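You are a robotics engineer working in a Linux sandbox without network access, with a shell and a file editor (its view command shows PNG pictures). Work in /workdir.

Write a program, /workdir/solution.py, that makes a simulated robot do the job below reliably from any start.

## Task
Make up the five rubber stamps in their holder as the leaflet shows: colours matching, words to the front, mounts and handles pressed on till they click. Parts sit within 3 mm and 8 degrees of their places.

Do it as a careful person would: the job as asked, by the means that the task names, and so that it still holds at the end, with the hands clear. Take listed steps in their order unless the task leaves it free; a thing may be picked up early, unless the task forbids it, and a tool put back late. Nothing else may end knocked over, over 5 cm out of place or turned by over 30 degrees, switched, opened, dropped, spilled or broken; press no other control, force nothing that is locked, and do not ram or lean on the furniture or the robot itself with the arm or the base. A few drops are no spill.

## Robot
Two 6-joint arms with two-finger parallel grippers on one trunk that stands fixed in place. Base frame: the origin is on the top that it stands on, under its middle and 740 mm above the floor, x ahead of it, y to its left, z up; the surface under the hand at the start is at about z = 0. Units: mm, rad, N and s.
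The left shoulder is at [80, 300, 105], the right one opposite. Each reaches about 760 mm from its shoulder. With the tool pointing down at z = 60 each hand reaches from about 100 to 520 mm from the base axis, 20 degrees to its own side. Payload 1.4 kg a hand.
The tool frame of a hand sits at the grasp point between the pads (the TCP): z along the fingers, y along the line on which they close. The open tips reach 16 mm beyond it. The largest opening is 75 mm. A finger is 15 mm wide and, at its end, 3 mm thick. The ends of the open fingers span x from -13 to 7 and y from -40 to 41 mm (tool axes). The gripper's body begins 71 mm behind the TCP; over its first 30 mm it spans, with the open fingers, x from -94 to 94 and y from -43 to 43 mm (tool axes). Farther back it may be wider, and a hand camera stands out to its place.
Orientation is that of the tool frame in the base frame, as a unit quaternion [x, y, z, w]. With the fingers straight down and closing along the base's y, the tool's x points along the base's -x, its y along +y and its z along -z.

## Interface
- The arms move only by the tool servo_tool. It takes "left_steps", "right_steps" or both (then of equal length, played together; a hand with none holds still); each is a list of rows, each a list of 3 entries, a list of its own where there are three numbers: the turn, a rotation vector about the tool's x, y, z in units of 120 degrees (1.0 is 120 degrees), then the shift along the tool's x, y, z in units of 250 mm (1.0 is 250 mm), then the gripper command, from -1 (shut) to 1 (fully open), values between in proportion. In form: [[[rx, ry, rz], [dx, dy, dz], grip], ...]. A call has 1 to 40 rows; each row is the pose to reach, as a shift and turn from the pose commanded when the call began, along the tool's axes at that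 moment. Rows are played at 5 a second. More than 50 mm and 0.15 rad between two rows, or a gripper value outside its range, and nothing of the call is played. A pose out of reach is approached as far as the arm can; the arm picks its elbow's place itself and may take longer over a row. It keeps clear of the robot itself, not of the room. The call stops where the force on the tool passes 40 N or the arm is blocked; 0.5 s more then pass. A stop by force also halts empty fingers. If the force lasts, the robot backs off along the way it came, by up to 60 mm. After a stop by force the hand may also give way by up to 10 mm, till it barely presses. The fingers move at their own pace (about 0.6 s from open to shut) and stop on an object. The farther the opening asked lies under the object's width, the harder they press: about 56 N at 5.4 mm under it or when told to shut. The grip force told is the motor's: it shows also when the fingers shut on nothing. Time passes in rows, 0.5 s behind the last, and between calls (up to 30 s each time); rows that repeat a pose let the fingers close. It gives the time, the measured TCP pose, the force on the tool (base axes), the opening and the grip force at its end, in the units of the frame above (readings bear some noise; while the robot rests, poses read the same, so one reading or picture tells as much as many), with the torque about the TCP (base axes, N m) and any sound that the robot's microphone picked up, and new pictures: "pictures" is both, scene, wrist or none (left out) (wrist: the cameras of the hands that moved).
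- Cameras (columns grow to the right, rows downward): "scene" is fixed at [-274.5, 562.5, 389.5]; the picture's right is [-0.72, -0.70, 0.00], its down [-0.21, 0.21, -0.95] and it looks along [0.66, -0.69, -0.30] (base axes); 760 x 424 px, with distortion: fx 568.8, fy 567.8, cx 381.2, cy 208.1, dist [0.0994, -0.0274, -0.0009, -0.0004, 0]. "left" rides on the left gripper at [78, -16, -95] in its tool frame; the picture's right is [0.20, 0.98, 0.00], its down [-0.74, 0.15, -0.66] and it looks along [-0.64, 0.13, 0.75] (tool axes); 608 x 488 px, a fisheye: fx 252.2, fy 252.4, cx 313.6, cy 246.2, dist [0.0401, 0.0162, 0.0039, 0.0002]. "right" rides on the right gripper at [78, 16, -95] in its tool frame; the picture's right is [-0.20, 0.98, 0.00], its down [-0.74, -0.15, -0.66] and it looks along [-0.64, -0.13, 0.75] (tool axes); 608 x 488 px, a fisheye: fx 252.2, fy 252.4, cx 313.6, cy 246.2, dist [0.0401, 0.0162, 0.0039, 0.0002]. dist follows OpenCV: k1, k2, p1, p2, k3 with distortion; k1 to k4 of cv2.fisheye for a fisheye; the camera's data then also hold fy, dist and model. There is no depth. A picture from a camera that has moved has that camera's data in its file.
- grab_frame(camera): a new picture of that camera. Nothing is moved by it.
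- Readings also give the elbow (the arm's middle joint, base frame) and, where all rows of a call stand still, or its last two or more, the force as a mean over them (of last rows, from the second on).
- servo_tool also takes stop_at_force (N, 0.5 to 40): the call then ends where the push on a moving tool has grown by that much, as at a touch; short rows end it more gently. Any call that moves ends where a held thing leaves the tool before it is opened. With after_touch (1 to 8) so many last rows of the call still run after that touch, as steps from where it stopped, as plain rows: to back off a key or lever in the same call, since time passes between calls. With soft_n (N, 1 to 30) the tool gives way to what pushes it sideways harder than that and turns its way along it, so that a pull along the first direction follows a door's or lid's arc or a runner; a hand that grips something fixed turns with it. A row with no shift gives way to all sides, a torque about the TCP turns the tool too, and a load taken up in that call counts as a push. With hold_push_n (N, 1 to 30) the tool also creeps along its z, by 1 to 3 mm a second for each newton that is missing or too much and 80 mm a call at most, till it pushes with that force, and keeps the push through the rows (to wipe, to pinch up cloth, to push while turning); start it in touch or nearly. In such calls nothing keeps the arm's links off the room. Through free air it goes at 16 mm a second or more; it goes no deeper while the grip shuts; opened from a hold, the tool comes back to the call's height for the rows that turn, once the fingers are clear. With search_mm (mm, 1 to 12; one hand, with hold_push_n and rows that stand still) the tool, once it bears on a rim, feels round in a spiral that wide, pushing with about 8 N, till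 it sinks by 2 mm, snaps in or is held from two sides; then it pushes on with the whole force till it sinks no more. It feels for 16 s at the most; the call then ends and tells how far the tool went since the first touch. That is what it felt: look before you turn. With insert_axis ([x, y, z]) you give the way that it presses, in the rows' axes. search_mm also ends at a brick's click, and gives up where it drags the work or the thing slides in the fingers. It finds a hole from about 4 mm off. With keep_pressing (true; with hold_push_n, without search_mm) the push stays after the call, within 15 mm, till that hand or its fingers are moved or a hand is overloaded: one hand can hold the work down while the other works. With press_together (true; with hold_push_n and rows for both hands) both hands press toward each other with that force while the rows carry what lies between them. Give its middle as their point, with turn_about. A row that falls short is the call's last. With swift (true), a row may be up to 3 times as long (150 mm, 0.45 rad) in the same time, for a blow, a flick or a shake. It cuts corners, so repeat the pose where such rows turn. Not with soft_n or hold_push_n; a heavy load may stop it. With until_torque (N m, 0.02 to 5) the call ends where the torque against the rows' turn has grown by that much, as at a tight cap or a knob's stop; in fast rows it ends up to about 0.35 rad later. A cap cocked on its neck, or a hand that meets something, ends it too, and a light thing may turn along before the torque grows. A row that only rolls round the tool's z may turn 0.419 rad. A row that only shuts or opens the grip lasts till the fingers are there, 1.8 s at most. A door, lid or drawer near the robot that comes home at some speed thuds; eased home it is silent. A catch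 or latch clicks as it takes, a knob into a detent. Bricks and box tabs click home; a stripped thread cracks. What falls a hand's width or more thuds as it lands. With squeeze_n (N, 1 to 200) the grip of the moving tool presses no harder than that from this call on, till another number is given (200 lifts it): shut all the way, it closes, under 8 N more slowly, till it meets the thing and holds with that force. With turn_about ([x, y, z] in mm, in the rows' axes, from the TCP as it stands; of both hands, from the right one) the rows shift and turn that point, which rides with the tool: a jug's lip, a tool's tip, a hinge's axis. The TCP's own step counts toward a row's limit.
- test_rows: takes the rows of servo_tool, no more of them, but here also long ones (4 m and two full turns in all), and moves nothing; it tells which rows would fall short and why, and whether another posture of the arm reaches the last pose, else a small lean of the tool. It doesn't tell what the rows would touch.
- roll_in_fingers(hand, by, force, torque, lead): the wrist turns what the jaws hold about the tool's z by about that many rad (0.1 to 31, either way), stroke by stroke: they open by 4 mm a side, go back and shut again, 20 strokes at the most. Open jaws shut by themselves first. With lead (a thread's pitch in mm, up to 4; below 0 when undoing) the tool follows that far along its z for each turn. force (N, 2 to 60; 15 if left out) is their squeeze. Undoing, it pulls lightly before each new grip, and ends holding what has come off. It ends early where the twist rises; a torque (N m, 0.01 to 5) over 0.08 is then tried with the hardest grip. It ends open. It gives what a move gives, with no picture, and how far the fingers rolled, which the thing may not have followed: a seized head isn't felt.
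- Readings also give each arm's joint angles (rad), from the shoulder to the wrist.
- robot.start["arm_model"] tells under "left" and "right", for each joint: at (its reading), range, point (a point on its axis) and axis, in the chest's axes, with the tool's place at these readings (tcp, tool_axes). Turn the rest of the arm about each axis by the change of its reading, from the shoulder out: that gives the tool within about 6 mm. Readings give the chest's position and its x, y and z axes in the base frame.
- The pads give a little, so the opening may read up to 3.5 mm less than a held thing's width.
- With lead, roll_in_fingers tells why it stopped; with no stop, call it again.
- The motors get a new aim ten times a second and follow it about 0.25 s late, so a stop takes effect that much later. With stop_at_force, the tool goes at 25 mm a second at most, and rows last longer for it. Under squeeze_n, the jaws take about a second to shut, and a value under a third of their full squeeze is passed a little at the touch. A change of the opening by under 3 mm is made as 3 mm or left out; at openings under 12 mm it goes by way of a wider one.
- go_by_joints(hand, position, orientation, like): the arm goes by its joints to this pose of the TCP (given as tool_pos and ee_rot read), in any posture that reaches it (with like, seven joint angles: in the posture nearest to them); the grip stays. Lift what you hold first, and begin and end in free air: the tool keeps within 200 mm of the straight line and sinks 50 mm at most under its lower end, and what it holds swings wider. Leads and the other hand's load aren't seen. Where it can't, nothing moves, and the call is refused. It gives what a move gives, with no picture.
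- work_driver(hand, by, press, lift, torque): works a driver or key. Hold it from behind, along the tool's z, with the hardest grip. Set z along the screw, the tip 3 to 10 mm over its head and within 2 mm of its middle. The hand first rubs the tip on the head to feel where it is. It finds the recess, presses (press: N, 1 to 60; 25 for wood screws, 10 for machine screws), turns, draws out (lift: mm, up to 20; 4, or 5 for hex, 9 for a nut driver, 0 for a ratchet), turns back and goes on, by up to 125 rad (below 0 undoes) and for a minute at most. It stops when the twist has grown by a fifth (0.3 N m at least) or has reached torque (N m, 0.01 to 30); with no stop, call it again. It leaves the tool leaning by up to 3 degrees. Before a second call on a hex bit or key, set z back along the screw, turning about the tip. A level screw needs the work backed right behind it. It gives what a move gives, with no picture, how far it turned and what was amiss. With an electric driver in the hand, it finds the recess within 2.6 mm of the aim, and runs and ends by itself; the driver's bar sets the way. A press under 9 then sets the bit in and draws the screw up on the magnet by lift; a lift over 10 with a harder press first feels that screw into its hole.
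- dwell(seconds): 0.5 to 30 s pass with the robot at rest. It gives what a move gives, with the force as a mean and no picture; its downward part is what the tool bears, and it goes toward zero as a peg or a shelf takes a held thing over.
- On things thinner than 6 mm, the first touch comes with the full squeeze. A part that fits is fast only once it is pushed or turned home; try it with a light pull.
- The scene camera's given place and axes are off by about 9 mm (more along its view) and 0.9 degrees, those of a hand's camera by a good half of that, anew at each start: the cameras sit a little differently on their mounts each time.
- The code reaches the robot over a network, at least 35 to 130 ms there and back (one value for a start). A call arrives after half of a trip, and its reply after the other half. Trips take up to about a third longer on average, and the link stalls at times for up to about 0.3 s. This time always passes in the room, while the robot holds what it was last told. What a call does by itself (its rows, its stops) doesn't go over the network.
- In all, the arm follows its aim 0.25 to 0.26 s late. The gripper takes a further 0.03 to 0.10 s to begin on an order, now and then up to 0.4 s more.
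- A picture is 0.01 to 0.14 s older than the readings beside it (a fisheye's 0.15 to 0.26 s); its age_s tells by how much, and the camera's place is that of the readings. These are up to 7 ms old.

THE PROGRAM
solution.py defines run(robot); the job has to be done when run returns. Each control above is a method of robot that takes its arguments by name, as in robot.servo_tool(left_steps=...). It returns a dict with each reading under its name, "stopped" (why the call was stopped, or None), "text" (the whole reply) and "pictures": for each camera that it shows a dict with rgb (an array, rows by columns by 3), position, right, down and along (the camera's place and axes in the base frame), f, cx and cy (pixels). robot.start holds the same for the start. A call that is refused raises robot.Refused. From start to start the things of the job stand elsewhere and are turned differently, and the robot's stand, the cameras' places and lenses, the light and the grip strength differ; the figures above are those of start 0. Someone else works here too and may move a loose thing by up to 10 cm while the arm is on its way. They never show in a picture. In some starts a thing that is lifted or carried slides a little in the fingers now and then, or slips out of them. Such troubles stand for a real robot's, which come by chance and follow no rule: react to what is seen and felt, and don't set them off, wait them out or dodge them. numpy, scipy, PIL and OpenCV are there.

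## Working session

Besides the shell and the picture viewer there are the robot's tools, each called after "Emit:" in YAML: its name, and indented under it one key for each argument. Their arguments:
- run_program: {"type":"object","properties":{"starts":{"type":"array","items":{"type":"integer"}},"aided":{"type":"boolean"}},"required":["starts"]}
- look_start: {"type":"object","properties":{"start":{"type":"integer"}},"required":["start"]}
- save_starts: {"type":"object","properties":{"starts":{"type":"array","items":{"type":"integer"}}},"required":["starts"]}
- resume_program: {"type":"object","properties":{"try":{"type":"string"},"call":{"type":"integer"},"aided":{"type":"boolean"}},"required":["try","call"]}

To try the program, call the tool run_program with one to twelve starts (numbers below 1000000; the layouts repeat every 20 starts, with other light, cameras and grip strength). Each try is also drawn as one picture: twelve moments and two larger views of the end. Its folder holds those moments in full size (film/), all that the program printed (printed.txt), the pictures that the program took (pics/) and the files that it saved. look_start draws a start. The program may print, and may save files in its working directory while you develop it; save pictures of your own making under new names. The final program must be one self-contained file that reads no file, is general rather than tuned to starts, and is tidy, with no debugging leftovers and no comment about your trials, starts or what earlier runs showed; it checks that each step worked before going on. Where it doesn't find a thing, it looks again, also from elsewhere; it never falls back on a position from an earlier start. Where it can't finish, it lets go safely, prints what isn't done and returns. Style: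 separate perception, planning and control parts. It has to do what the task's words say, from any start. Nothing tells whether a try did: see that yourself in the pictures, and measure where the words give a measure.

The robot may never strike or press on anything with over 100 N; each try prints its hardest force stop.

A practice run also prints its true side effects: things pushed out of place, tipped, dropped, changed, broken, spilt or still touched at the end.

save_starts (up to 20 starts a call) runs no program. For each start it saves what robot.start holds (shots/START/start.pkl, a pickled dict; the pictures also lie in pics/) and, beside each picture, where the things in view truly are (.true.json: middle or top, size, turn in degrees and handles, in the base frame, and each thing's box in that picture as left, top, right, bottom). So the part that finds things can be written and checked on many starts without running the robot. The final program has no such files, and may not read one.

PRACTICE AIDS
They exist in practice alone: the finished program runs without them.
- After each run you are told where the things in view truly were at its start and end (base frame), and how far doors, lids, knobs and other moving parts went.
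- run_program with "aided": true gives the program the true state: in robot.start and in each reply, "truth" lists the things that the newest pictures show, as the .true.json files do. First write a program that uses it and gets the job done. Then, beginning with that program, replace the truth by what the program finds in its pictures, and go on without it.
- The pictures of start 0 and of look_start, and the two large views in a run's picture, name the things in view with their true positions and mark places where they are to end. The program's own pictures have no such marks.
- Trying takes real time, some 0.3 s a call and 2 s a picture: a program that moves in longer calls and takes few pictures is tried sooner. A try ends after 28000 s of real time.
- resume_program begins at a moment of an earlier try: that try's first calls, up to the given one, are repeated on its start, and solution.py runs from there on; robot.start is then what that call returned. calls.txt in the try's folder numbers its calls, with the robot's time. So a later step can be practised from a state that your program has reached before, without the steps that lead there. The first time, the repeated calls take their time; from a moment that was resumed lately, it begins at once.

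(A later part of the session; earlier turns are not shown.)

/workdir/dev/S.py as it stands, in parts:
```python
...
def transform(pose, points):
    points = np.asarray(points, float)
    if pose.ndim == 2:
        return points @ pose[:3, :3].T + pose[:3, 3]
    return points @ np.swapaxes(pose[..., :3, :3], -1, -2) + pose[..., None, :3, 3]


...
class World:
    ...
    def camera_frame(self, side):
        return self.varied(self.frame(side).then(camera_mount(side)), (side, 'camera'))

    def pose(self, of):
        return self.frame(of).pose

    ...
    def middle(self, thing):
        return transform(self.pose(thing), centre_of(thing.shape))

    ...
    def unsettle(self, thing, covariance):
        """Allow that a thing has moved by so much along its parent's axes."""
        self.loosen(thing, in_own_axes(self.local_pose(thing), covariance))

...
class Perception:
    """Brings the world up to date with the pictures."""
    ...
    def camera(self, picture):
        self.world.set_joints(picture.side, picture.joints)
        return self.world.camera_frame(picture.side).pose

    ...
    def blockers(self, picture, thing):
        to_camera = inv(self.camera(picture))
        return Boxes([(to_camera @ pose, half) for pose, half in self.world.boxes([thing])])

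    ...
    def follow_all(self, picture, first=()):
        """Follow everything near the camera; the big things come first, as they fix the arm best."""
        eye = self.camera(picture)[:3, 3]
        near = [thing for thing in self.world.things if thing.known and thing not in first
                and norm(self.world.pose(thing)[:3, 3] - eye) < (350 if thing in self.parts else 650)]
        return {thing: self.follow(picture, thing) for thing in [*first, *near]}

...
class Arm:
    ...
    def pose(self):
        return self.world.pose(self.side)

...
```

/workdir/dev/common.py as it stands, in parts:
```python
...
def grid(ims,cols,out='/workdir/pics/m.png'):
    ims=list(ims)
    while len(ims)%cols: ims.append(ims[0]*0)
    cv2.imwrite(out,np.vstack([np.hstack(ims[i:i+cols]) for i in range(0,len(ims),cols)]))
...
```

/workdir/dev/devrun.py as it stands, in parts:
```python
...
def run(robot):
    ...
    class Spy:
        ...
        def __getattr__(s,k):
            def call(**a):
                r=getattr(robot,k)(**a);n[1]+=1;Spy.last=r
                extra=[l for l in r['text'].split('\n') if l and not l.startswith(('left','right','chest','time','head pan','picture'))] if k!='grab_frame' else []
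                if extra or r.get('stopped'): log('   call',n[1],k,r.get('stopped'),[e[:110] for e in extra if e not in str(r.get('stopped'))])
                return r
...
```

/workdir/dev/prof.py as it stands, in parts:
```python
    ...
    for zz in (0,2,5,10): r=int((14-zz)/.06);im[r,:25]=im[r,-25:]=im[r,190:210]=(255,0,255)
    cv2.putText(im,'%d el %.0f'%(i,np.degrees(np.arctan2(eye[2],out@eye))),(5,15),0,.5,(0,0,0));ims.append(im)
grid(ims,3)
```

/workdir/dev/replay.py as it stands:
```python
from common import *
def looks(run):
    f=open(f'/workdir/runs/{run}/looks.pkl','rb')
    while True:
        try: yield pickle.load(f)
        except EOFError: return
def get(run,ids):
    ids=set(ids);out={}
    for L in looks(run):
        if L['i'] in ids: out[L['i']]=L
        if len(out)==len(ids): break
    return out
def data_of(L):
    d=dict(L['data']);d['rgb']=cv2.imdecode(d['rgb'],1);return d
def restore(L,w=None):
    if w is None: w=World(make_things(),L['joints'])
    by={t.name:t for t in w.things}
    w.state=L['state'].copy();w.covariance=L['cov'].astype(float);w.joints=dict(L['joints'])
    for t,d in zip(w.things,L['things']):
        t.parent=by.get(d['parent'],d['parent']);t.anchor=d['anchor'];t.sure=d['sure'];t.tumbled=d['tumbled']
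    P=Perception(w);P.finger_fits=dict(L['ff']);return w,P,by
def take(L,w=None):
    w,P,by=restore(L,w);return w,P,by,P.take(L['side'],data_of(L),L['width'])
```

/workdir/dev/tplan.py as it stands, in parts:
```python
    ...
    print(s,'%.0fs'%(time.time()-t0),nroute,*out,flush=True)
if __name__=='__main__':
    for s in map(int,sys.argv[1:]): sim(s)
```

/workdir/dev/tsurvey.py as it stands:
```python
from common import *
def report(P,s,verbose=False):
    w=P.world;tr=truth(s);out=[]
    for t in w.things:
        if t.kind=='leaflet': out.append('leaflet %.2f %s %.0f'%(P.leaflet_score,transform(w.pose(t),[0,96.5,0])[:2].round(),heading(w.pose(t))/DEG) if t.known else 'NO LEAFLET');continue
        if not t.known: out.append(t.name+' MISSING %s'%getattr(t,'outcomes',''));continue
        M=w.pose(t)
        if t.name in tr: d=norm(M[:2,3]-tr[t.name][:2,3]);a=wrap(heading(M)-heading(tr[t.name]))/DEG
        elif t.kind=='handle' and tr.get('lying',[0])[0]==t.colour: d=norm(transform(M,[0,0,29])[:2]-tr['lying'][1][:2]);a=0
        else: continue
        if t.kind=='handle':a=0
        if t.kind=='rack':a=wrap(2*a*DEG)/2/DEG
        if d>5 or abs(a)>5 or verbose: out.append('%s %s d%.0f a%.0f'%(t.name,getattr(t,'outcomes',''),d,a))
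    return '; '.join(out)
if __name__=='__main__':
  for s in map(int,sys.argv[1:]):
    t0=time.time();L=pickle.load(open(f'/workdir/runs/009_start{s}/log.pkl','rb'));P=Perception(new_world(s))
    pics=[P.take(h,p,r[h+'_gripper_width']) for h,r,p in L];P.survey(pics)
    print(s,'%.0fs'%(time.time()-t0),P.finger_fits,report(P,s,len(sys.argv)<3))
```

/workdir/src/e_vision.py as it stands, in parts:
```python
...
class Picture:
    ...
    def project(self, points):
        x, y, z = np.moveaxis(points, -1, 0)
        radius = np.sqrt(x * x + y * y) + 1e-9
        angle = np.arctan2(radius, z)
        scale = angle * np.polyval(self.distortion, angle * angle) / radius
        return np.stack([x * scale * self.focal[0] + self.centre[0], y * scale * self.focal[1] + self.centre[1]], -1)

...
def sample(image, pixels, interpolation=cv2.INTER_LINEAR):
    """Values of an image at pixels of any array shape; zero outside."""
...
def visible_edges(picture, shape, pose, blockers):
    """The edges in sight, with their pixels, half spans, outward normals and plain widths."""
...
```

```bash
cd /workdir; grep -vE '^  look' runs/013_start8/log.txt | cut -c1-175 | sed 's/ play .*//' | tail -n +2
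```

```text
== blue die call 86 t 0 real 98
  grip right [198. -49.  20.] lean 0 w 56.0 hold [-0.   0.  19.9] room 0.55
  gripped 54.9 inhand [ 0.   0.5  0.2  0.1 -0.   0. ]
    before [-1.8 -0.  46.1  0.5  0.4  0.2] after [-2.3  1.3 45.4 -2.7  0.2  0.4] inhand [-0.   1.4 -0.6 -3.3 -0.1 -0. ] w 54.9
  free [-0.5   0.85  8.43 -0.12  0.37 -0.07]
  free [ 0.17  0.13  8.76 -0.12  0.03 -0.09]
    before [ 0.2  0.1  8.8 -0.1  0.  -0.1] after [ 0.9  0.8  8.5 -0.4 -0.1 -0. ] inhand [-0.   1.6 -0.9 -3.7 -0.1  0. ] w 54.9
  free [-1.01  0.44  7.76  0.17  0.1  -0.14]
    before [-1.   0.4  7.8  0.2  0.1 -0.1] after [-1.2  0.1  7.5 -0.   0.1  0. ] inhand [-0.   1.7 -1.2 -3.9 -0.2  0. ] w 54.9
  free [ 0.78  0.58  8.35  0.16  0.07 -0.12]
  dy -1.4   3.0( 0.5 -0.5|4.2)  3.1(-0.2 -0.7|4.2)  2.9( 0.1 -0.9|3.0)  3.1(-0.2 -0.5|3.4)  3.1(-0.4  0.4|4.2)
  dy -0.7   3.1( 0.7  0.2|3.0)  2.9(-0.2 -0.7|3.8)  3.1( 0.3 -0.3|2.2)  2.8( 0.2 -0.3|5.1)  3.1( 0.6 -0.1|4.5)
  dy  0.0   2.9( 0.4 -0.4|3.7)  3.0(-0.0  0.2|3.9)  3.1( 0.1 -0.1|3.7)  3.0( 0.2 -0.2|3.9)  3.0(-0.0 -0.1|3.1)
  dy  0.7   2.3(-0.1  1.0|4.5)  0.9(-0.3  1.5|2.1)  3.0( 0.7 -0.3|4.3)  1.0(-0.6  1.6|2.8)  0.9(-1.2  1.8|1.5)
  dy  1.4   1.2( 0.4  0.7|3.1)  1.1(-0.3  1.2|2.6)  0.9(-0.1  1.3|3.3)  1.0(-0.7  1.1|1.8)  2.6( 0.5  0.6|3.9)
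  free [ 0.51 -0.6   7.34 -0.07 -0.63  0.31]
    before [ 0.5 -0.6  7.3 -0.1 -0.6  0.3] after [ 1.1 -0.2  7.2 -0.1 -0.7  0.2] inhand [-0.   1.9 -1.4 -3.9 -0.2 -0.1] w 54.9
  final [0.  1.1] [-0.    1.69  2.66  0.11  0.2  -0.21] [-0.8 -0.1  4.1]
  final [0.13 1.2 ] [ 0.4   1.46  2.64 -0.23  0.19 -0.09] [0.7 1.  2.6]
  final [-0.74  1.3 ] [-0.92  2.56  1.1   0.22  0.32 -0.08] [-0.3 -0.8  1.4]
  seated [-0.9  2.6  1.1  0.2  0.3 -0.1]
  let_go holder [313.9 -72.9  16.8] clicks 0
  check True [-0.3 -0.3 -0.  -0.   0.   0.2]
== green die call 150 t 0 real 174
  grip right [ 188. -212.   20.] lean 0 w 26.0 hold [-0.   0.  19.9] room 0.54
  gripped 24.8 inhand [ 0.4 -0.1  0.7 -0.   0.   0. ]
    before [ 2.4 -0.8 42.6  0.2  0.2 -0.8] after [ 1.  -0.9 42.   0.1  0.1 -0.8] inhand [-0.4 -0.1  0.3 -0.2 -0.2  0.1] w 24.8
  free [-1.97  1.91 10.16  0.42 -0.1   0.99]
  free [ 0.08  0.69  7.36 -0.06  0.21  0.04]
    before [ 0.1  0.7  7.4 -0.1  0.2  0. ] after [-0.3  0.2  7.2 -0.   0.3  0.2] inhand [-0.4 -0.1  0.3 -0.2 -0.1  0.3] w 24.8
  free [-0.42 -0.04  8.51  0.08  0.14 -0.3 ]
    before [-0.4 -0.   8.5  0.1  0.1 -0.3] after [-0.5 -0.6  8.  -0.1  0.3 -0. ] inhand [-0.5 -0.1  0.1 -0.3  0.1  0.4] w 24.8
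  free [-0.14 -0.63  7.96  0.1   0.04 -0.01]
  dy -1.4   1.5( 0.7  1.2|2.6)  1.5( 0.2  1.1|4.1)  3.6( 1.0  0.9|3.5)  3.6( 0.5  0.7|4.2)  3.6( 1.7  0.7|4.6)
  dy -0.7   1.8( 0.5  0.3|3.5)  1.8( 0.6  1.4|2.8)  3.0( 0.2  0.9|2.0)  3.9( 0.5  0.8|3.3)  3.6( 0.8  0.9|3.5)
  dy  0.0   1.6( 0.7  0.8|3.3)  1.6( 0.4  0.6|3.1)  2.8( 0.1  0.7|1.5)  3.8( 0.8  0.9|3.3)  3.8( 1.1  1.9|5.3)
  dy  0.7   3.6( 0.8  1.6|3.6)  3.6( 0.6  1.8|4.0)  3.5( 1.0  0.9|2.8)  3.7( 1.2  1.6|3.8)  3.7( 0.9  1.2|3.5)
  dy  1.4   3.7( 0.7  2.0|3.7)  3.7( 0.5  1.9|3.7)  3.6( 0.5  1.5|2.6)  3.6( 1.6  1.9|4.7)  3.7( 1.7  1.5|2.8)
  free [ 2.47  1.9   9.2   0.12 -0.25 -0.01]
    before [ 2.5  1.9  9.2  0.1 -0.2 -0. ] after [ 2.6  1.6  9.1  0.1 -0.4  0. ] inhand [-0.4 -0.3  0.3 -0.3 -0.1  0.3] w 24.8
  final [-1.05 -0.7 ] [-1.39 -0.7   1.54 -0.02 -0.16  0.34] [ 0.  -0.6  3.5]
  seated [-1.4 -0.7  1.5 -0.  -0.2  0.3]
  let_go holder [ 311.5 -215.6   17.3] clicks 0
  check True [-0.5  0.3  0.1  0.  -0.2 -0.2]
== yellow die call 210 t 0 real 242
  grip right [274.  98.  19.] lean 10 w 36.0 hold [-1.9  0.  19. ] room 0.32
  gripped 34.9 inhand [ 0.  -0.1  0.4 -0.   0.2  0. ]
    before [-5.4  1.4 41.6  0.8  1.1 -0.2] after [-7.4  0.  40.7  0.7  0.8  0.1] inhand [-0.6  0.   0.5  0.  -0.1  0.2] w 34.9
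  free [ 2.31 -1.18 10.26 -0.01 -0.11 -0.18]
  free [-0.13  0.71  8.23  0.05 -0.16  0.06]
    before [-0.1  0.7  8.2  0.  -0.2  0.1] after [-0.   0.4  8.1  0.1 -0.1 -0.1] inhand [-0.5 -0.   0.6  0.1 -0.1  0.1] w 34.9
  free [ 0.44 -0.1   8.26  0.1  -0.01  0.17]
    before [ 0.4 -0.1  8.3  0.1 -0.   0.2] after [ 0.2 -0.6  8.4  0.1 -0.   0.2] inhand [-0.5 -0.   0.6  0.2 -0.2  0.1] w 34.9
  free [ 0.04 -0.32  7.23 -0.01 -0.06  0.12]
  dy -1.4   3.7(-0.2  1.0|4.2)  3.3(-0.5  1.8|5.3)  3.4(-1.0  1.3|3.9)  3.6(-0.9  0.4|4.6)  3.7(-0.6  1.5|4.0)
  dy -0.7   3.8(-0.7  0.7|6.0)  3.9(-0.7  1.4|4.2)  3.7(-0.4  1.0|3.7)  3.6(-0.3  1.0|5.3)  3.6(-0.9  1.5|5.0)
  dy  0.0   3.7(-1.1  1.4|4.9)  3.5(-0.7  1.9|5.4)  3.7(-0.3  1.1|5.6)  3.6(-0.3  1.7|5.0)  3.5(-0.7  0.5|5.1)
  dy  0.7   3.7(-0.1  1.9|4.5)  3.5(-0.8  1.0|4.3)  3.4(-1.1  1.5|4.5)  3.6(-1.2  1.6|3.4)  3.7(-0.7  1.9|4.5)
  dy  1.4   4.0(-0.8  1.4|4.6)  3.9(-1.0  1.7|3.4)  3.8(-1.4  2.6|3.7)  3.7(-1.5  2.4|3.9)  3.5(-0.7  1.4|3.7)
  free [-1.19  1.28  6.9  -0.12  0.12  0.1 ]
    before [-1.2  1.3  6.9 -0.1  0.1  0.1] after [-1.1  1.   6.9  0.   0.1  0. ] inhand [-0.4 -0.1  0.8  0.3 -0.2 -0. ] w 34.9
  final [0. 0.] [-0.64  0.84  3.71  0.28  0.05 -0.25] [0.7 1.  5.4]
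  final [ 0.16 -0.34] [-0.23  0.04  3.73  0.36 -0.03 -0.25] [0.6 0.9 4.7]
  final [-0.71 -0.05] [-1.02  1.12  3.94  0.12 -0.12 -0.34] [1.1 1.  5.4]
  final [ 0.17 -1.41] [-0.01 -0.49  3.87  0.12 -0.13 -0.34] [0.6 0.8 4.8]
  final [0.1  0.75] [ 0.11  0.85  3.7   0.21 -0.05 -0.49] [0.  0.1 3.9]
  final [-0.66 -0.54] [-1.28  0.2   3.79  0.18 -0.04 -0.16] [1.6 1.4 4.6]
  final [ 0.5  -0.32] [-0.24  0.74  3.93  0.2   0.11 -0.4 ] [ 0.4 -0.1  4.8]
  final [-0.08 -0.27] [ 0.44  0.24  3.93 -0.03 -0.14 -0.5 ] [-2.5  0.5  4.5]
  !! SETBACK yellow die no
== yellow die call 282 t 615 real 330
survey leaflet 3.09 [ 604. -198.] -93; blue die [124, 123, 125, 124] d116 a-137; green die [60, 59, 64, 64] d123 a145; yellow die [-4] d388 a42; white die [-3, -7, -21, -6] d4
  !! SETBACK yellow die it is not to be found
== yellow die call 338 t 0 real 373
survey leaflet 3.09 [ 604. -198.] -94; blue die [124, 123, 125, 124] d116 a-137; green die [60, 59, 64, 64] d123 a145; yellow die [-1, -2] d384 a-50; white die [-3, -7, -21, -
  !! SETBACK yellow die it is not to be found
== yellow die call 394 t 0 real 408
survey leaflet 3.09 [ 604. -198.] -93; blue die [124, 123, 125, 124] d116 a-137; green die [60, 59, 64, 64] d123 a145; yellow die [-1, -5] d381 a110; white die [-3, -7, -21, -
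  !! SETBACK yellow die it is not to be found
== green mount call 450 t 0 real 445
  grip right [ 244. -515.   20.] lean 0 w 44.0 hold [ 0.   0.  19.9] room 0.55
  gripped 43.2 inhand [ 0.   1.   1.2  0.1 -0.   0. ]
    before [-1.   1.2 40.6  0.4 -0.1 -0. ] after [-0.8  1.7 41.6  1.  -0.2  0.2] inhand [-0.1  1.   2.3  0.5 -0.1  0. ] w 43.2
  free [ 1.32  0.13 11.66  0.06 -0.08  0.16]
  free [-0.36 -0.92  8.   -0.06 -0.17  0.04]
    before [-0.4 -0.9  8.  -0.1 -0.2  0. ] after [ 0.6 -0.7  7.6 -0.1 -0.3  0.1] inhand [-0.   1.2  2.   0.5 -0.2  0.1] w 43.2
  free [-0.37  1.28 10.07  0.11  0.04 -0.13]
    before [-0.4  1.3 10.1  0.1  0.  -0.1] after [-0.3  1.3 10.   0.2 -0.1  0.1] inhand [ 0.   1.3  1.9  0.4 -0.3  0.2] w 43.2
  free [ 0.12 -0.1   7.82  0.06  0.14 -0.09]
  dy -1.4   5.2(-0.2  0.0|4.5)  5.2(-0.9 -0.0|4.1)  5.3(-0.6 -0.1|4.0)  5.1( 0.2 -0.2|4.6)  5.1(-0.2 -0.3|3.8)
  dy -0.7   4.9(-0.7 -0.1|6.4)  5.1(-0.2 -0.4|4.3)  5.4(-0.6  0.1|4.3)  5.1(-0.4  0.2|3.4)  5.1(-0.6 -0.1|2.9)
  dy  0.0   5.2(-0.6  0.5|3.8)  5.2(-0.5 -0.4|4.4)  5.3(-0.1 -0.4|4.5)  1.2(-1.0  0.5|0.0)  5.2(-0.1 -0.4|3.5)
  dy  0.7   5.2(-0.4 -0.2|3.8)  1.6(-0.4  0.5|0.9)  1.0( 0.0  0.1|2.0)  1.5(-0.2 -0.2|0.3)  1.8(-0.8 -0.0|0.1)
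  dy  1.4   5.1(-0.8  0.1|3.4)  5.0( 0.0  0.5|4.4)  2.6(-0.2  0.4|0.9)  1.1( 0.3 -0.4|-0.9)  2.8( 0.2 -0.2|-0.2)
  free [0.58 0.54 9.86 0.02 0.06 0.09]
    before [0.6 0.5 9.9 0.  0.1 0.1] after [ 1.2  0.6  9.7  0.1 -0.   0.2] inhand [ 0.   1.4  1.7  0.5 -0.3  0.2] w 43.0
  final [0.52 0.88] [ 0.12  0.78  0.58  0.38 -0.06 -0.12] [0.2 0.2 2.8]
  seated [ 0.1  0.8  0.6  0.4 -0.1 -0.1]
  press 15 [ 0.6  0.  12.7] [ 310.8 -216.1   43.5] ['time: 983.0', 'head pan, tilt: [-0.176, 0.834]']
   call 506 servo_tool None ['heard: snap']
  press 24 [ 0.8 -0.7 22.4] [ 310.5 -215.8   42.4] ['time: 985.1', 'head pan, tilt: [-0.176, 0.834]', 'heard: snap']
  let_go green die [ 312.3 -215.8   24.3] clicks 1
   call 507 servo_tool stopped in row 2 (right hand): the force on the tool passed its limit at 40 N (the readings are from after the stop); the commanded pose is now the meas
   call 508 servo_tool None ['stops so far: 1, the hardest at 40 N']
   call 509 servo_tool None ['stops so far: 1, the hardest at 40 N']
   call 510 servo_tool None ['stops so far: 1, the hardest at 40 N']
   call 511 dwell None ['stops so far: 1, the hardest at 40 N']
  check True [ 0.2  0.2 -0.1 -0.2  0.2 -0.5]
== blue mount call 512 t 0 real 509
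   call 513 servo_tool None ['stops so far: 1, the hardest at 40 N']
   call 514 servo_tool None ['stops so far: 1, the hardest at 40 N']
   call 515 dwell None ['stops so far: 1, the hardest at 40 N']
   call 517 servo_tool None ['stops so far: 1, the hardest at 40 N']
   call 518 dwell None ['stops so far: 1, the hardest at 40 N']
  grip right [ 527. -464.   20.] lean 20 w 26.0 hold [ 3.8  0.  19.6] room 0.25
   call 520 servo_tool None ['stops so far: 1, the hardest at 40 N']
   call 521 dwell None ['stops so far: 1, the hardest at 40 N']
   call 523 servo_tool None ['stops so far: 1, the hardest at 40 N']
   call 524 servo_tool None ['stops so far: 1, the hardest at 40 N']
   call 525 servo_tool None ['stops so far: 1, the hardest at 40 N']
   call 526 servo_tool None ['stops so far: 1, the hardest at 40 N']
   call 527 servo_tool None ['stops so far: 1, the hardest at 40 N']
   call 528 servo_tool None ['stops so far: 1, the hardest at 40 N']
   call 529 servo_tool None ['stops so far: 1, the hardest at 40 N']
  gripped 25.3 inhand [ 0.2 -0.1  0.1 -0.   0.  -0. ]
   call 530 servo_tool None ['stops so far: 1, the hardest at 40 N']
   call 531 servo_tool None ['stops so far: 1, the hardest at 40 N']
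   call 532 servo_tool None ['stops so far: 1, the hardest at 40 N']
   call 533 servo_tool None ['stops so far: 1, the hardest at 40 N']
   call 534 dwell None ['stops so far: 1, the hardest at 40 N']
    before  after  inhand [ 0.6  0.1 -0.1 -0.3  0.3  0.4] w 25.3
   call 536 dwell None ['stops so far: 1, the hardest at 40 N']
   call 537 servo_tool None ['stops so far: 1, the hardest at 40 N']
   call 538 servo_tool None ['stops so far: 1, the hardest at 40 N']
   call 539 servo_tool None ['stops so far: 1, the hardest at 40 N']
  let_go None [ 298.9 -448.6    0.4] clicks 1
   call 540 servo_tool None ['stops so far: 1, the hardest at 40 N']
   call 541 servo_tool None ['stops so far: 1, the hardest at 40 N']
   call 542 servo_tool None ['stops so far: 1, the hardest at 40 N']
   call 543 servo_tool None ['stops so far: 1, the hardest at 40 N']
== blue mount call 543 t 1037 real 532
   call 544 servo_tool None ['stops so far: 1, the hardest at 40 N']
   call 545 servo_tool None ['stops so far: 1, the hardest at 40 N']
   call 546 servo_tool None ['stops so far: 1, the hardest at 40 N']
   call 547 dwell None ['stops so far: 1, the hardest at 40 N']
  grip right [ 299. -448.   20.] lean 0 w 26.0 hold [ 0.  -0.  19.9] room 0.57
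   call 549 servo_tool None ['stops so far: 1, the hardest at 40 N']
   call 550 dwell None ['stops so far: 1, the hardest at 40 N']
   call 552 servo_tool None ['stops so far: 1, the hardest at 40 N']
   call 553 servo_tool None ['stops so far: 1, the hardest at 40 N']
   call 554 servo_tool None ['stops so far: 1, the hardest at 40 N']
   call 555 servo_tool None ['stops so far: 1, the hardest at 40 N']
   call 556 servo_tool None ['stops so far: 1, the hardest at 40 N']
   call 557 servo_tool None ['stops so far: 1, the hardest at 40 N']
  gripped 25.5 inhand [ 0.1 -0.1  0.9 -0.1  0.   0. ]
   call 558 servo_tool None ['stops so far: 1, the hardest at 40 N']
   call 559 servo_tool None ['stops so far: 1, the hardest at 40 N']
   call 560 servo_tool None ['stops so far: 1, the hardest at 40 N']
   call 561 servo_tool None ['stops so far: 1, the hardest at 40 N']
   call 562 dwell None ['stops so far: 1, the hardest at 40 N']
    before [-0.5 -1.9 44.5  0.2  0.1  0. ] after [-0.9 -2.  44.5  0.4  0.1 -0.4] inhand [-0.8  0.1  0.8 -0.   0.2 -0.4] w 25.5
   call 564 servo_tool None ['stops so far: 1, the hardest at 40 N']
  free [-1.31  0.97 10.02  0.02  0.2   0.32]
   call 565 servo_tool None ['stops so far: 1, the hardest at 40 N']
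  free [-0.44 -0.53  8.12  0.09  0.13  0.07]
   call 566 dwell None ['stops so far: 1, the hardest at 40 N']
    before [-0.4 -0.5  8.1  0.1  0.1  0.1] after [ 0.2 -0.5  8.1  0.2  0.1  0. ] inhand [-0.8  0.1  0.8 -0.   0.2 -0.3] w 25.5
   call 568 servo_tool None ['stops so far: 1, the hardest at 40 N']
  free [-0.28 -0.28  9.58 -0.17 -0.    0.21]
   call 569 dwell None ['stops so far: 1, the hardest at 40 N']
    before [-0.3 -0.3  9.6 -0.2 -0.   0.2] after [-0.4 -0.6  9.5 -0.2 -0.   0.2] inhand [-0.8  0.1  0.8 -0.1  0.2 -0.4] w 25.5
   call 571 servo_tool None ['stops so far: 1, the hardest at 40 N']
  free [-0.41  0.88  8.68  0.09  0.15  0.  ]
   call 572 servo_tool None ['stops so far: 1, the hardest at 40 N']
   call 573 servo_tool None ['stops so far: 1, the hardest at 40 N']
   call 574 servo_tool None ['stops so far: 1, the hardest at 40 N']
   call 575 servo_tool None ['stops so far: 1, the hardest at 40 N']
   call 576 servo_tool None ['stops so far: 1, the hardest at 40 N']
  dy -1.4   5.7( 0.2 -0.4|3.1)  5.5( 0.3 -0.2|4.5)  5.8( 0.1 -1.3|3.4)  5.5( 0.1 -0.4|4.3)  5.7(-0.2 -0.0|4.2)
   call 577 servo_tool None ['stops so far: 1, the hardest at 40 N']
   call 578 servo_tool None ['stops so far: 1, the hardest at 40 N']
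   call 579 servo_tool None ['stops so far: 1, the hardest at 40 N']
   call 580 servo_tool None ['stops so far: 1, the hardest at 40 N']
   call 581 servo_tool None ['stops so far: 1, the hardest at 40 N']
  dy -0.7   5.7( 0.2 -0.0|4.7)  5.6(-0.2  0.3|4.6)  5.6(-0.1 -0.4|4.5)  5.6(-0.2  0.4|4.3)  5.6(-1.0  0.5|5.3)
   call 582 servo_tool None ['stops so far: 1, the hardest at 40 N']
   call 583 servo_tool None ['stops so far: 1, the hardest at 40 N']
   call 584 servo_tool None ['stops so far: 1, the hardest at 40 N']
   call 585 servo_tool None ['stops so far: 1, the hardest at 40 N']
   call 586 servo_tool None ['stops so far: 1, the hardest at 40 N']
  dy  0.0   1.3( 0.3 -0.1|1.8)  1.0( 0.4  0.2|0.3)  1.2(-0.3  0.1|0.3)  1.2(-0.4  0.1|0.7)  1.1(-0.8  0.4|1.0)
   call 587 servo_tool None ['stops so far: 1, the hardest at 40 N']
   call 588 servo_tool None ['stops so far: 1, the hardest at 40 N']
   call 589 servo_tool None ['stops so far: 1, the hardest at 40 N']
   call 590 servo_tool None ['stops so far: 1, the hardest at 40 N']
   call 591 servo_tool None ['stops so far: 1, the hardest at 40 N']
  dy  0.7   5.7(-0.8  0.6|4.6)  1.1(-0.4  0.2|0.0)  0.8(-0.2  0.2|2.1)  1.0(-0.4 -0.2|1.4)  1.6(-0.8  0.2|0.4)
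   call 592 servo_tool None ['stops so far: 1, the hardest at 40 N']
   call 593 servo_tool None ['stops so far: 1, the hardest at 40 N']
   call 594 servo_tool None ['stops so far: 1, the hardest at 40 N']
   call 595 servo_tool None ['stops so far: 1, the hardest at 40 N']
   call 596 servo_tool None ['stops so far: 1, the hardest at 40 N']
  dy  1.4   5.7(-1.0  0.5|3.4)  1.6(-0.1  0.2|-0.1)  2.0(-0.8  0.3|-0.8)  3.9(-0.3  0.5|0.6)  3.1(-0.9  0.5|1.2)
   call 597 servo_tool None ['stops so far: 1, the hardest at 40 N']
  free [ 0.97 -0.3   8.9   0.25 -0.11 -0.19]
   call 598 dwell None ['stops so far: 1, the hardest at 40 N']
    before [ 1.  -0.3  8.9  0.2 -0.1 -0.2] after [ 1.5 -0.5  9.1  0.3 -0.1 -0. ] inhand [-0.8  0.1  0.8  0.   0.2 -0.3] w 25.5
   call 600 servo_tool None ['stops so far: 1, the hardest at 40 N']
  final [0.06 0.51] [-1.39  0.89  5.44  0.08  0.09  0.18] [0.4 1.2 4.9]
   call 601 servo_tool None ['stops so far: 1, the hardest at 40 N']
  final [-0.11  0.25] [-1.94  1.07  5.82 -0.    0.17  0.1 ] [2.  2.4 5.2]
   call 602 servo_tool None ['stops so far: 1, the hardest at 40 N']
  final [0.09 0.39] [-1.4   1.17  5.58  0.01  0.32  0.44] [0.5 1.2 4.9]
   call 603 servo_tool None ['stops so far: 1, the hardest at 40 N']
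  final [-0.13  0.08] [-1.37  0.57  1.25  0.01  0.34  0.36] [-0.5 -0.3  2.8]
  seated [-1.4  0.6  1.2  0.   0.3  0.4]
   call 604 servo_tool None ['stops so far: 1, the hardest at 40 N']
  press 15 [-0.7  1.2 14.8] [310.6 -72.9  44.9] ['time: 1193.2', 'head pan, tilt: [-0.176, 0.834]', 'stops so far: 1, the hardest at 40 N']
   call 605 servo_tool None ['heard: snap', 'stops so far: 1, the hardest at 40 N']
  press 24 [ 0.   1.8 20. ] [311.  -74.   43.8] ['time: 1195.4', 'head pan, tilt: [-0.176, 0.834]', 'heard: snap', 'stops so far: 1, the hardest at 40 N']
  let_go blue die [311.8 -73.1  24.7] clicks 1
   call 606 servo_tool stopped in row 1 (right hand): the force on the tool passed its limit at 40 N (the readings are from after the stop); the commanded pose is now the meas
   call 607 servo_tool None ['stops so far: 2, the hardest at 40 N']
   call 608 servo_tool None ['stops so far: 2, the hardest at 40 N']
   call 609 servo_tool None ['stops so far: 2, the hardest at 40 N']
   call 610 dwell None ['stops so far: 2, the hardest at 40 N']
  check True [ 0.1  0.8 -0.  -0.3  0.   1.1]
== green handle call 611 t 0 real 628
   call 612 servo_tool None ['stops so far: 2, the hardest at 40 N']
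   call 613 servo_tool None ['stops so far: 2, the hardest at 40 N']
   call 614 dwell None ['stops so far: 2, the hardest at 40 N']
  grip right [ 401. -404.   59.] lean 7 w 26.6 hold [-0.4  0.7 52.9] room 0.40
   call 616 servo_tool None ['stops so far: 2, the hardest at 40 N']
   call 617 dwell None ['stops so far: 2, the hardest at 40 N']
   call 619 servo_tool None ['stops so far: 2, the hardest at 40 N']
   call 620 servo_tool None ['stops so far: 2, the hardest at 40 N']
   call 621 servo_tool None ['stops so far: 2, the hardest at 40 N']
   call 622 servo_tool None ['stops so far: 2, the hardest at 40 N']
   call 623 servo_tool None ['stops so far: 2, the hardest at 40 N']
   call 624 servo_tool None ['stops so far: 2, the hardest at 40 N']
   call 625 servo_tool None ['stops so far: 2, the hardest at 40 N']
  gripped 25.2 inhand [-0.   0.1 -1.5 -0.1 -0.  -0. ]
   call 626 servo_tool None ['stops so far: 2, the hardest at 40 N']
   call 627 servo_tool None ['stops so far: 2, the hardest at 40 N']
   call 628 servo_tool None ['stops so far: 2, the hardest at 40 N']
   call 629 servo_tool None ['stops so far: 2, the hardest at 40 N']
   call 630 dwell None ['stops so far: 2, the hardest at 40 N']
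    before [-1.6  5.6 44.7  0.3  0.5 -0.1] after [-2.1  7.1 44.5 -0.6  0.1  0. ] inhand [-0.2  0.3 -0.7 -1.1 -0.5 -0. ] w 25.2
   call 632 servo_tool None ['stops so far: 2, the hardest at 40 N']
  free [-0.86 -0.26 14.08 -0.52 -0.2  -0.2 ]
   call 633 servo_tool None ['stops so far: 2, the hardest at 40 N']
  free [ 0.32  0.86 13.15  0.14 -0.01  0.17]
   call 634 dwell None ['stops so far: 2, the hardest at 40 N']
    before [ 0.3  0.9 13.2  0.1 -0.   0.2] after [-0.1  0.6 13.2 -0.  -0.   0.3] inhand [-0.2  0.4 -0.7 -1.1 -0.5 -0. ] w 25.2
   call 636 servo_tool None ['stops so far: 2, the hardest at 40 N']
  free [ 0.64 -0.27 13.04  0.15  0.1  -0.  ]
   call 637 dwell None ['stops so far: 2, the hardest at 40 N']
    before [ 0.6 -0.3 13.   0.2  0.1 -0. ] after [ 0.9  0.4 12.9  0.2  0.1  0.2] inhand [-0.2  0.5 -0.7 -1.  -0.5 -0. ] w 25.2
   call 639 servo_tool None ['stops so far: 2, the hardest at 40 N']
  free [ 0.44 -0.1  12.39 -0.03 -0.16 -0.01]
   call 640 servo_tool None ['stops so far: 2, the hardest at 40 N']
   call 641 servo_tool None ['stops so far: 2, the hardest at 40 N']
   call 642 servo_tool None ['stops so far: 2, the hardest at 40 N']
   call 643 servo_tool None ['stops so far: 2, the hardest at 40 N']
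   call 644 servo_tool None ['stops so far: 2, the hardest at 40 N']
  dy -2.4  10.6(-0.2 -0.8|5.1) 10.3( 0.1 -0.9|5.3) 10.6(-0.2 -0.4|6.5) 10.8(-0.9 -0.2|4.5) 10.4(-0.1 -0.2|5.8)
   call 645 servo_tool None ['stops so far: 2, the hardest at 40 N']
   call 646 servo_tool None ['stops so far: 2, the hardest at 40 N']
   call 647 servo_tool None ['stops so far: 2, the hardest at 40 N']
   call 648 servo_tool None ['stops so far: 2, the hardest at 40 N']
   call 649 servo_tool None ['stops so far: 2, the hardest at 40 N']
  dy -1.2  10.4(-0.1 -0.4|3.9) 10.3(-0.4 -0.4|5.2) 10.5(-0.6 -0.7|5.0) 10.5(-1.3 -0.8|4.8) 10.3(-0.1 -0.4|5.1)
   call 650 servo_tool None ['stops so far: 2, the hardest at 40 N']
   call 651 servo_tool None ['stops so far: 2, the hardest at 40 N']
   call 652 servo_tool None ['stops so far: 2, the hardest at 40 N']
   call 653 servo_tool None ['stops so far: 2, the hardest at 40 N']
   call 654 servo_tool None ['stops so far: 2, the hardest at 40 N']
  dy  0.0  10.4(-0.8 -0.4|5.5) 10.4(-0.9 -0.8|5.2)  5.0(-0.7  0.1|-0.6)  6.0(-1.0 -0.4|1.3) 10.5(-0.8 -1.3|3.4)
   call 655 servo_tool None ['stops so far: 2, the hardest at 40 N']
   call 656 servo_tool None ['stops so far: 2, the hardest at 40 N']
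   call 657 servo_tool None ['stops so far: 2, the hardest at 40 N']
   call 658 servo_tool None ['stops so far: 2, the hardest at 40 N']
   call 659 servo_tool None ['stops so far: 2, the hardest at 40 N']
  dy  1.2  10.3(-1.0 -1.2|4.3) 10.5(-0.8 -1.0|4.8)  5.2(-0.2 -0.7|-0.2)  6.2(-1.1 -0.8|0.8)  3.7(-2.4 -0.6|0.0)
   call 660 servo_tool None ['stops so far: 2, the hardest at 40 N']
   call 661 servo_tool None ['stops so far: 2, the hardest at 40 N']
   call 662 servo_tool None ['stops so far: 2, the hardest at 40 N']
   call 663 servo_tool None ['stops so far: 2, the hardest at 40 N']
   call 664 servo_tool None ['stops so far: 2, the hardest at 40 N']
  dy  2.4  10.3(-0.5 -0.8|6.6) 10.3(-1.6 -1.0|6.7)  6.0(-0.7 -1.9|0.6)  5.1(-0.9 -1.7|0.3) 10.5(-0.3 -1.4|5.2)
   call 665 servo_tool None ['stops so far: 2, the hardest at 40 N']
  free [-1.29 -0.94 13.76  0.27  0.33 -0.04]
   call 666 dwell None ['stops so far: 2, the hardest at 40 N']
    before [-1.3 -0.9 13.8  0.3  0.3 -0. ] after [-1.4 -0.6 13.9  0.3  0.4  0.1] inhand [-0.3  0.6 -0.7 -0.9 -0.4 -0. ] w 25.2
   call 668 servo_tool None ['stops so far: 2, the hardest at 40 N']
  final [0.86 1.2 ] [ 1.67  0.95 10.11 -0.65 -0.4   0.28] [ 0.8 -0.4  9.7]
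   call 669 servo_tool None ['stops so far: 2, the hardest at 40 N']
  final [0.74 0.92] [ 1.49  0.48 10.16 -0.76 -0.44  0.28] [ 0.8 -0.7  9. ]
   call 670 servo_tool None ['stops so far: 2, the hardest at 40 N']
  final [0.24 1.31] [ 0.26  0.44  1.88 -0.43 -0.05  0.13] [1.1 0.1 3. ]
  seated [ 0.3  0.4  1.9 -0.4 -0.   0.1]
   call 671 servo_tool None ['stops so far: 2, the hardest at 40 N']
  press 15 [ 0.6 -1.5 14.7] [ 310.7 -215.5   88.9] ['time: 1348.5', 'head pan, tilt: [-0.176, 0.834]', 'stops so far: 2, the hardest at 40 N']
   call 672 servo_tool None ['heard: snap', 'stops so far: 2, the hardest at 40 N']
  press 24 [ 0.2  0.2 23.3] [ 310.2 -215.9   87.7] ['time: 1350.6', 'head pan, tilt: [-0.176, 0.834]', 'heard: snap', 'stops so far: 2, the hardest at 40 N']
  let_go green mount [ 312.  -215.4   34.2] clicks 1
   call 673 servo_tool stopped in row 1 (right hand): the force on the tool passed its limit at 40 N (the readings are from after the stop); the commanded pose is now the meas
   call 674 servo_tool None ['stops so far: 3, the hardest at 40 N']
   call 675 servo_tool None ['stops so far: 3, the hardest at 40 N']
   call 676 servo_tool None ['stops so far: 3, the hardest at 40 N']
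   call 677 dwell None ['stops so far: 3, the hardest at 40 N']
  check True [  0.4   0.   -0.1   0.1  -0.2 165. ]
END real 696 calls 678 looks 125
```

```bash
cd /workdir/dev; sed -i "s/'head pan','picture'))/'head pan','picture','stops so far'))/" devrun.py; grep -E '^  look (1[3-9]|2[0-9]) ' ../runs/013_start8/log.txt | cut -c1-100; head -c 700 ../shots/8/pics/000_scene.true.json; echo; python - <<'E'
from replay import *
Ls=get('013_start8',range(13,25));ims=[]
for i,L in Ls.items():
    if L['tag']!='run_': continue
    w,P,by,pic=take(L);t=by[L['part']];P.follow_all(pic,[t]);pose=inv(P.camera(pic))@w.pose(t);eye=inv(pose)[:3,3]
    x,y=np.array(FOOTPRINT[t.colour])/2;out=max((X,-X,Y,-Y),key=lambda o:o@eye-abs(o@[x,y,0]));al=np.cross(Z,out);h=abs(al@[x,y,0])
    top=14 if t.kind=='die' else 21;st=(top+4)/300
    u,z=np.meshgrid(np.linspace(-h-3,h+3,400),top-st*np.arange(300))
    pts=out*[x,y,0]+u[...,None]*al+z[...,None]*Z
    im=sample(pic.rgb,pic.project(transform(pose,pts)),cv2.INTER_CUBIC)[...,::-1];im=np.clip((np.maximum(im,0)/np.percentile(im,97))**.7*255,0,255).astype(np.uint8).copy()
    for zz in (0,1.5,3.5,6,10) if t.kind=='die' else (0,1,17,18): r=int((top-zz)/st);im[r,:25]=im[r,-25:]=im[r,190:210]=(255,0,255)
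    for uu in (-h,h): im[:,int((uu+h+3)/(2*h+6)*399)][::6]=(255,0,255)
    cv2.putText(im,'%d el %.0f'%(i,np.degrees(np.arctan2(eye[2],out@eye))),(5,15),0,.5,(0,0,0));ims.append(im)
grid(ims,3)
E
```

```text
  look 13 r view<locate H:124/165 dg:50/58 R:71/76 L:7/13 db:61/82 hb:50/52 hr:33/33 hg:47/50
  look 14 r run_ dg:57/58 H:132/183 R:79/83 L:15/35 db:70/88 hb:48/50 hg:45/49 hw:16/23
  look 15 r run_ dg:59/69 H:140/205 R:66/72 L:0/15 db:65/77 hb:45/48 hr:38/42 hy:38/46 hw:36/48
  look 16 r run_ dg:74/83 H:163/238 R:63/76 L:28/42 db:46/58
  look 17 r view<locate H:93/114 db:39/42 R:46/46 L:2/12 dy:56/66 hr:52/52 hy:26/34
  look 18 r run_ db:45/58 H:64/99 R:16/19 L:14/19 dy:58/61 hr:34/41
  look 19 r run_ db:87/102 H:45/72 L:11/16 dy:50/51
  look 20 r run_ db:58/88 H:97/132 R:24/29 dy:14/19 hr:35/41 hy:34/41
  look 21 r view<locate mg:63/71 R:27/32 my:75/85 mw:41/47 hg:31/32
  look 22 r run_ mg:64/76 R:13/16 mr:31/35 my:44/49 mw:43/64 hg:13/22
  look 23 r run_ mg:67/97 H:20/25 R:48/50 mr:41/44 my:33/40 mw:35/58 hb:31/41 hg:34/41
  look 24 r run_ mg:51/70 mr:63/76 my:30/38 mw:35/48
  look 25 r pick H:55/57 db:62/70 dg:22/22 dy:64/68
  look 26 r grip db:67/70 H:44/46 dy:72/73
  look 27 r check_hold<check_hold H:183/204 db:46/64 R:74/74 L:9/12 dr:36/42 dg:49/51 dy:69/77 hy:23
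  look 28 r check_hold<check_hold H:164/211 db:60/64 R:73/73 dr:32/38 dg:16/24 dy:46/48 hw:46/48
  look 29 r check_hold<check_hold H:165/210 db:61/64 R:73/73 dr:29/37 dg:13/20 dy:47/49 hw:46/48
{"time_s": 0.0, "things": [{"name": "stamp holder", "centre": [313.0, -199.0, 10.0], "size": [335.0, 70.0, 21.0], "yaw": -90.0, "tilt": 0, "foot_top_z": [0.0, 21.0], "box": [359, 223, 477, 265]}, {"name": "blue stamp die", "centre": [198.0, -47.0, 8.0], "size": [56.0, 26.0, 16.0], "yaw": 48.0, "tilt": 0, "foot_top_z": [0.0, 16.0], "box": [361, 279, 384, 299]}, {"name": "red stamp die", "centre": [476.0, 103.0, 8.0], "size": [50.0, 32.0, 16.0], "yaw": -69.0, "tilt": 0, "foot_top_z": [0.0, 16.0], "box": [304, 210, 323, 224]}, {"name": "green stamp die", "centre": [189.0, -210.0, 8.0], "size": [44.0, 26.0, 16.0], "yaw": 125.0, "tilt": 0, "foot_top_z": [0.0, 16.0], "box": [425, 272, 443, 291]}, 
```

View /workdir/pics/m.png

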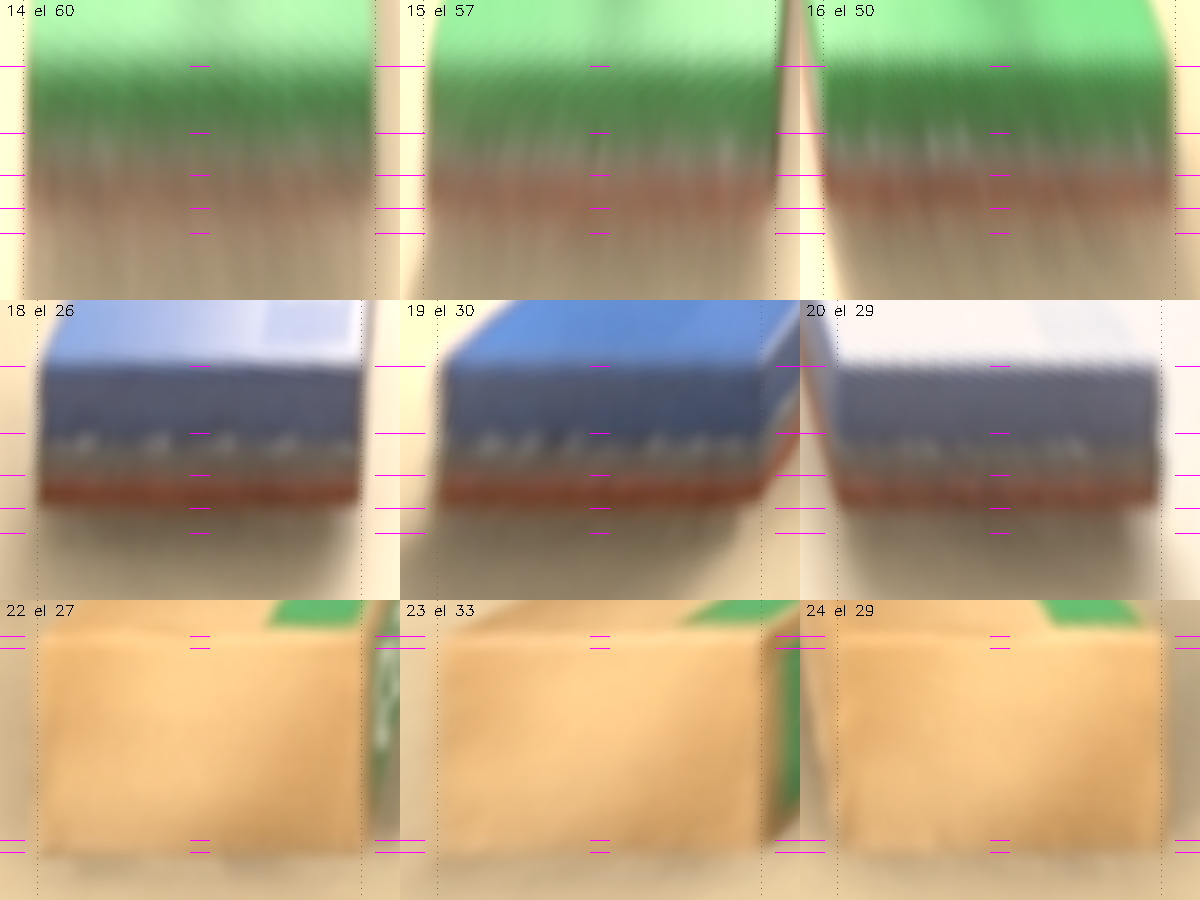

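```bash
cd /workdir/dev; grep -E '^  look (3[0-9]|4[0-9]) ' ../runs/013_start8/log.txt | cut -c1-70 | tr '\n' ';' | cut -c1-1500; cat > zoom.py <<'E'
from replay import *
def zoom(pic,w,things,center,size=(150,110),k=5,fits=(),gamma=.7):
    """crop round a world point, with the model edges of things drawn as the world has them"""
    cam=inv(w.camera_frame(pic.side).pose);c=pic.project(transform(cam,center));x0,y0=int(c[0]-size[0]/2),int(c[1]-size[1]/2);x0=max(x0,0);y0=max(y0,0)
    im=pic.rgb[y0:y0+size[1],x0:x0+size[0],::-1];im=np.clip((np.maximum(im,0)/np.percentile(im,98))**gamma*255,0,255).astype(np.uint8)
    im=cv2.resize(im,(size[0]*k,size[1]*k),interpolation=cv2.INTER_CUBIC);P=Perception(w)
    for t in things:
        e,px,*_=visible_edges(pic,t.shape,cam@w.pose(t),P.blockers(pic,t))
        for p in px: cv2.circle(im,tuple(np.int32(((p-(x0,y0)+.5)*k-.5)*16)),24,(255,0,255),-1,16,4)
    return im[::-1,::-1].copy()
def after(run,i):
    """picture i with the world as it was at the next look (same joints)"""
    Ls=get(run,(i,i+1));w,P,by,pic=take(Ls[i]);return Ls[i],w,P,by,pic
if __name__=='__main__':
    run=sys.argv[1];ims=[]
    for i,L in get(run,map(int,sys.argv[2:])).items():
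        w,P,by,pic=take(L);t=by[L['part']];w.unsettle(t,CREEP);w.unsettle(by['holder'],NUDGE);P.follow_all(pic,[by['holder'],t])
        im=zoom(pic,w,[x for x in w.things if x.known],w.middle(t));cv2.putText(im,str(i),(5,15),0,.5,(0,0,0));ims.append(im)
    grid(ims,2)
E
python zoom.py 013_start8 28 37 42 44
```

```text
  look 30 r check_hold<check_hold H:163/210 db:60/64 R:73/73 L:1/12 dr;  look 31 r check_seated H:197/222 db:59/70 R:87/92 L:12/15 dr:22/27 d;  look 32 r pick H:123/149 dg:46/48 R:60/61 db:29/40 hr:51/54 hy:28/39;  look 33 r grip dg:48/48 H:91/112 R:50/52 hr:29/29 hy:38/48 hw:31/33;  look 34 r check_hold<check_hold H:86/86 dg:30/35 R:72/73 L:18/19 db:;  look 35 r check_hold<check_hold H:72/74 dg:28/35 R:64/66 db:28/33 hr;  look 36 r check_hold<check_hold H:74/75 dg:29/35 R:58/64 db:28/33 hr;  look 37 r check_hold<check_hold H:79/81 dg:27/35 R:62/65 db:27/31 hr;  look 38 r check_seated H:140/140 dg:32/48 R:55/56 L:14/14 db:40/50 h;  look 39 l view<locate H:97/108 dy:25/38 R:23/24 L:15/16;  look 40 r pick dy:36/38 db:22/22 dr:35/43;  look 41 r grip dy:55/56 dr:63/74;  look 42 r check_hold<check_hold H:100/101 dy:35/37 R:69/69 L:21/21 d;  look 43 r check_hold<check_hold H:76/78 dy:31/37 R:58/63 dg:32/48 hb;  look 44 r check_hold<check_hold H:76/78 dy:31/37 R:56/63 dg:31/48 hb;  look 45 r check_hold<check_hold H:77/78 dy:34/37 R:55/62 dg:30/48 hb;  look 46 r view<locate H:146/153 R:74/74 L:14/18 db:44/55 dg:52/72 mg;  look 47 r view<locate H:161/190 R:63/73 L:15/30 db:25/55 dg:48/68 my;  look 48 r view<locate H:107/125 R:75/75 dg:56/72 hg:39/42 hy:38/54 h;
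```

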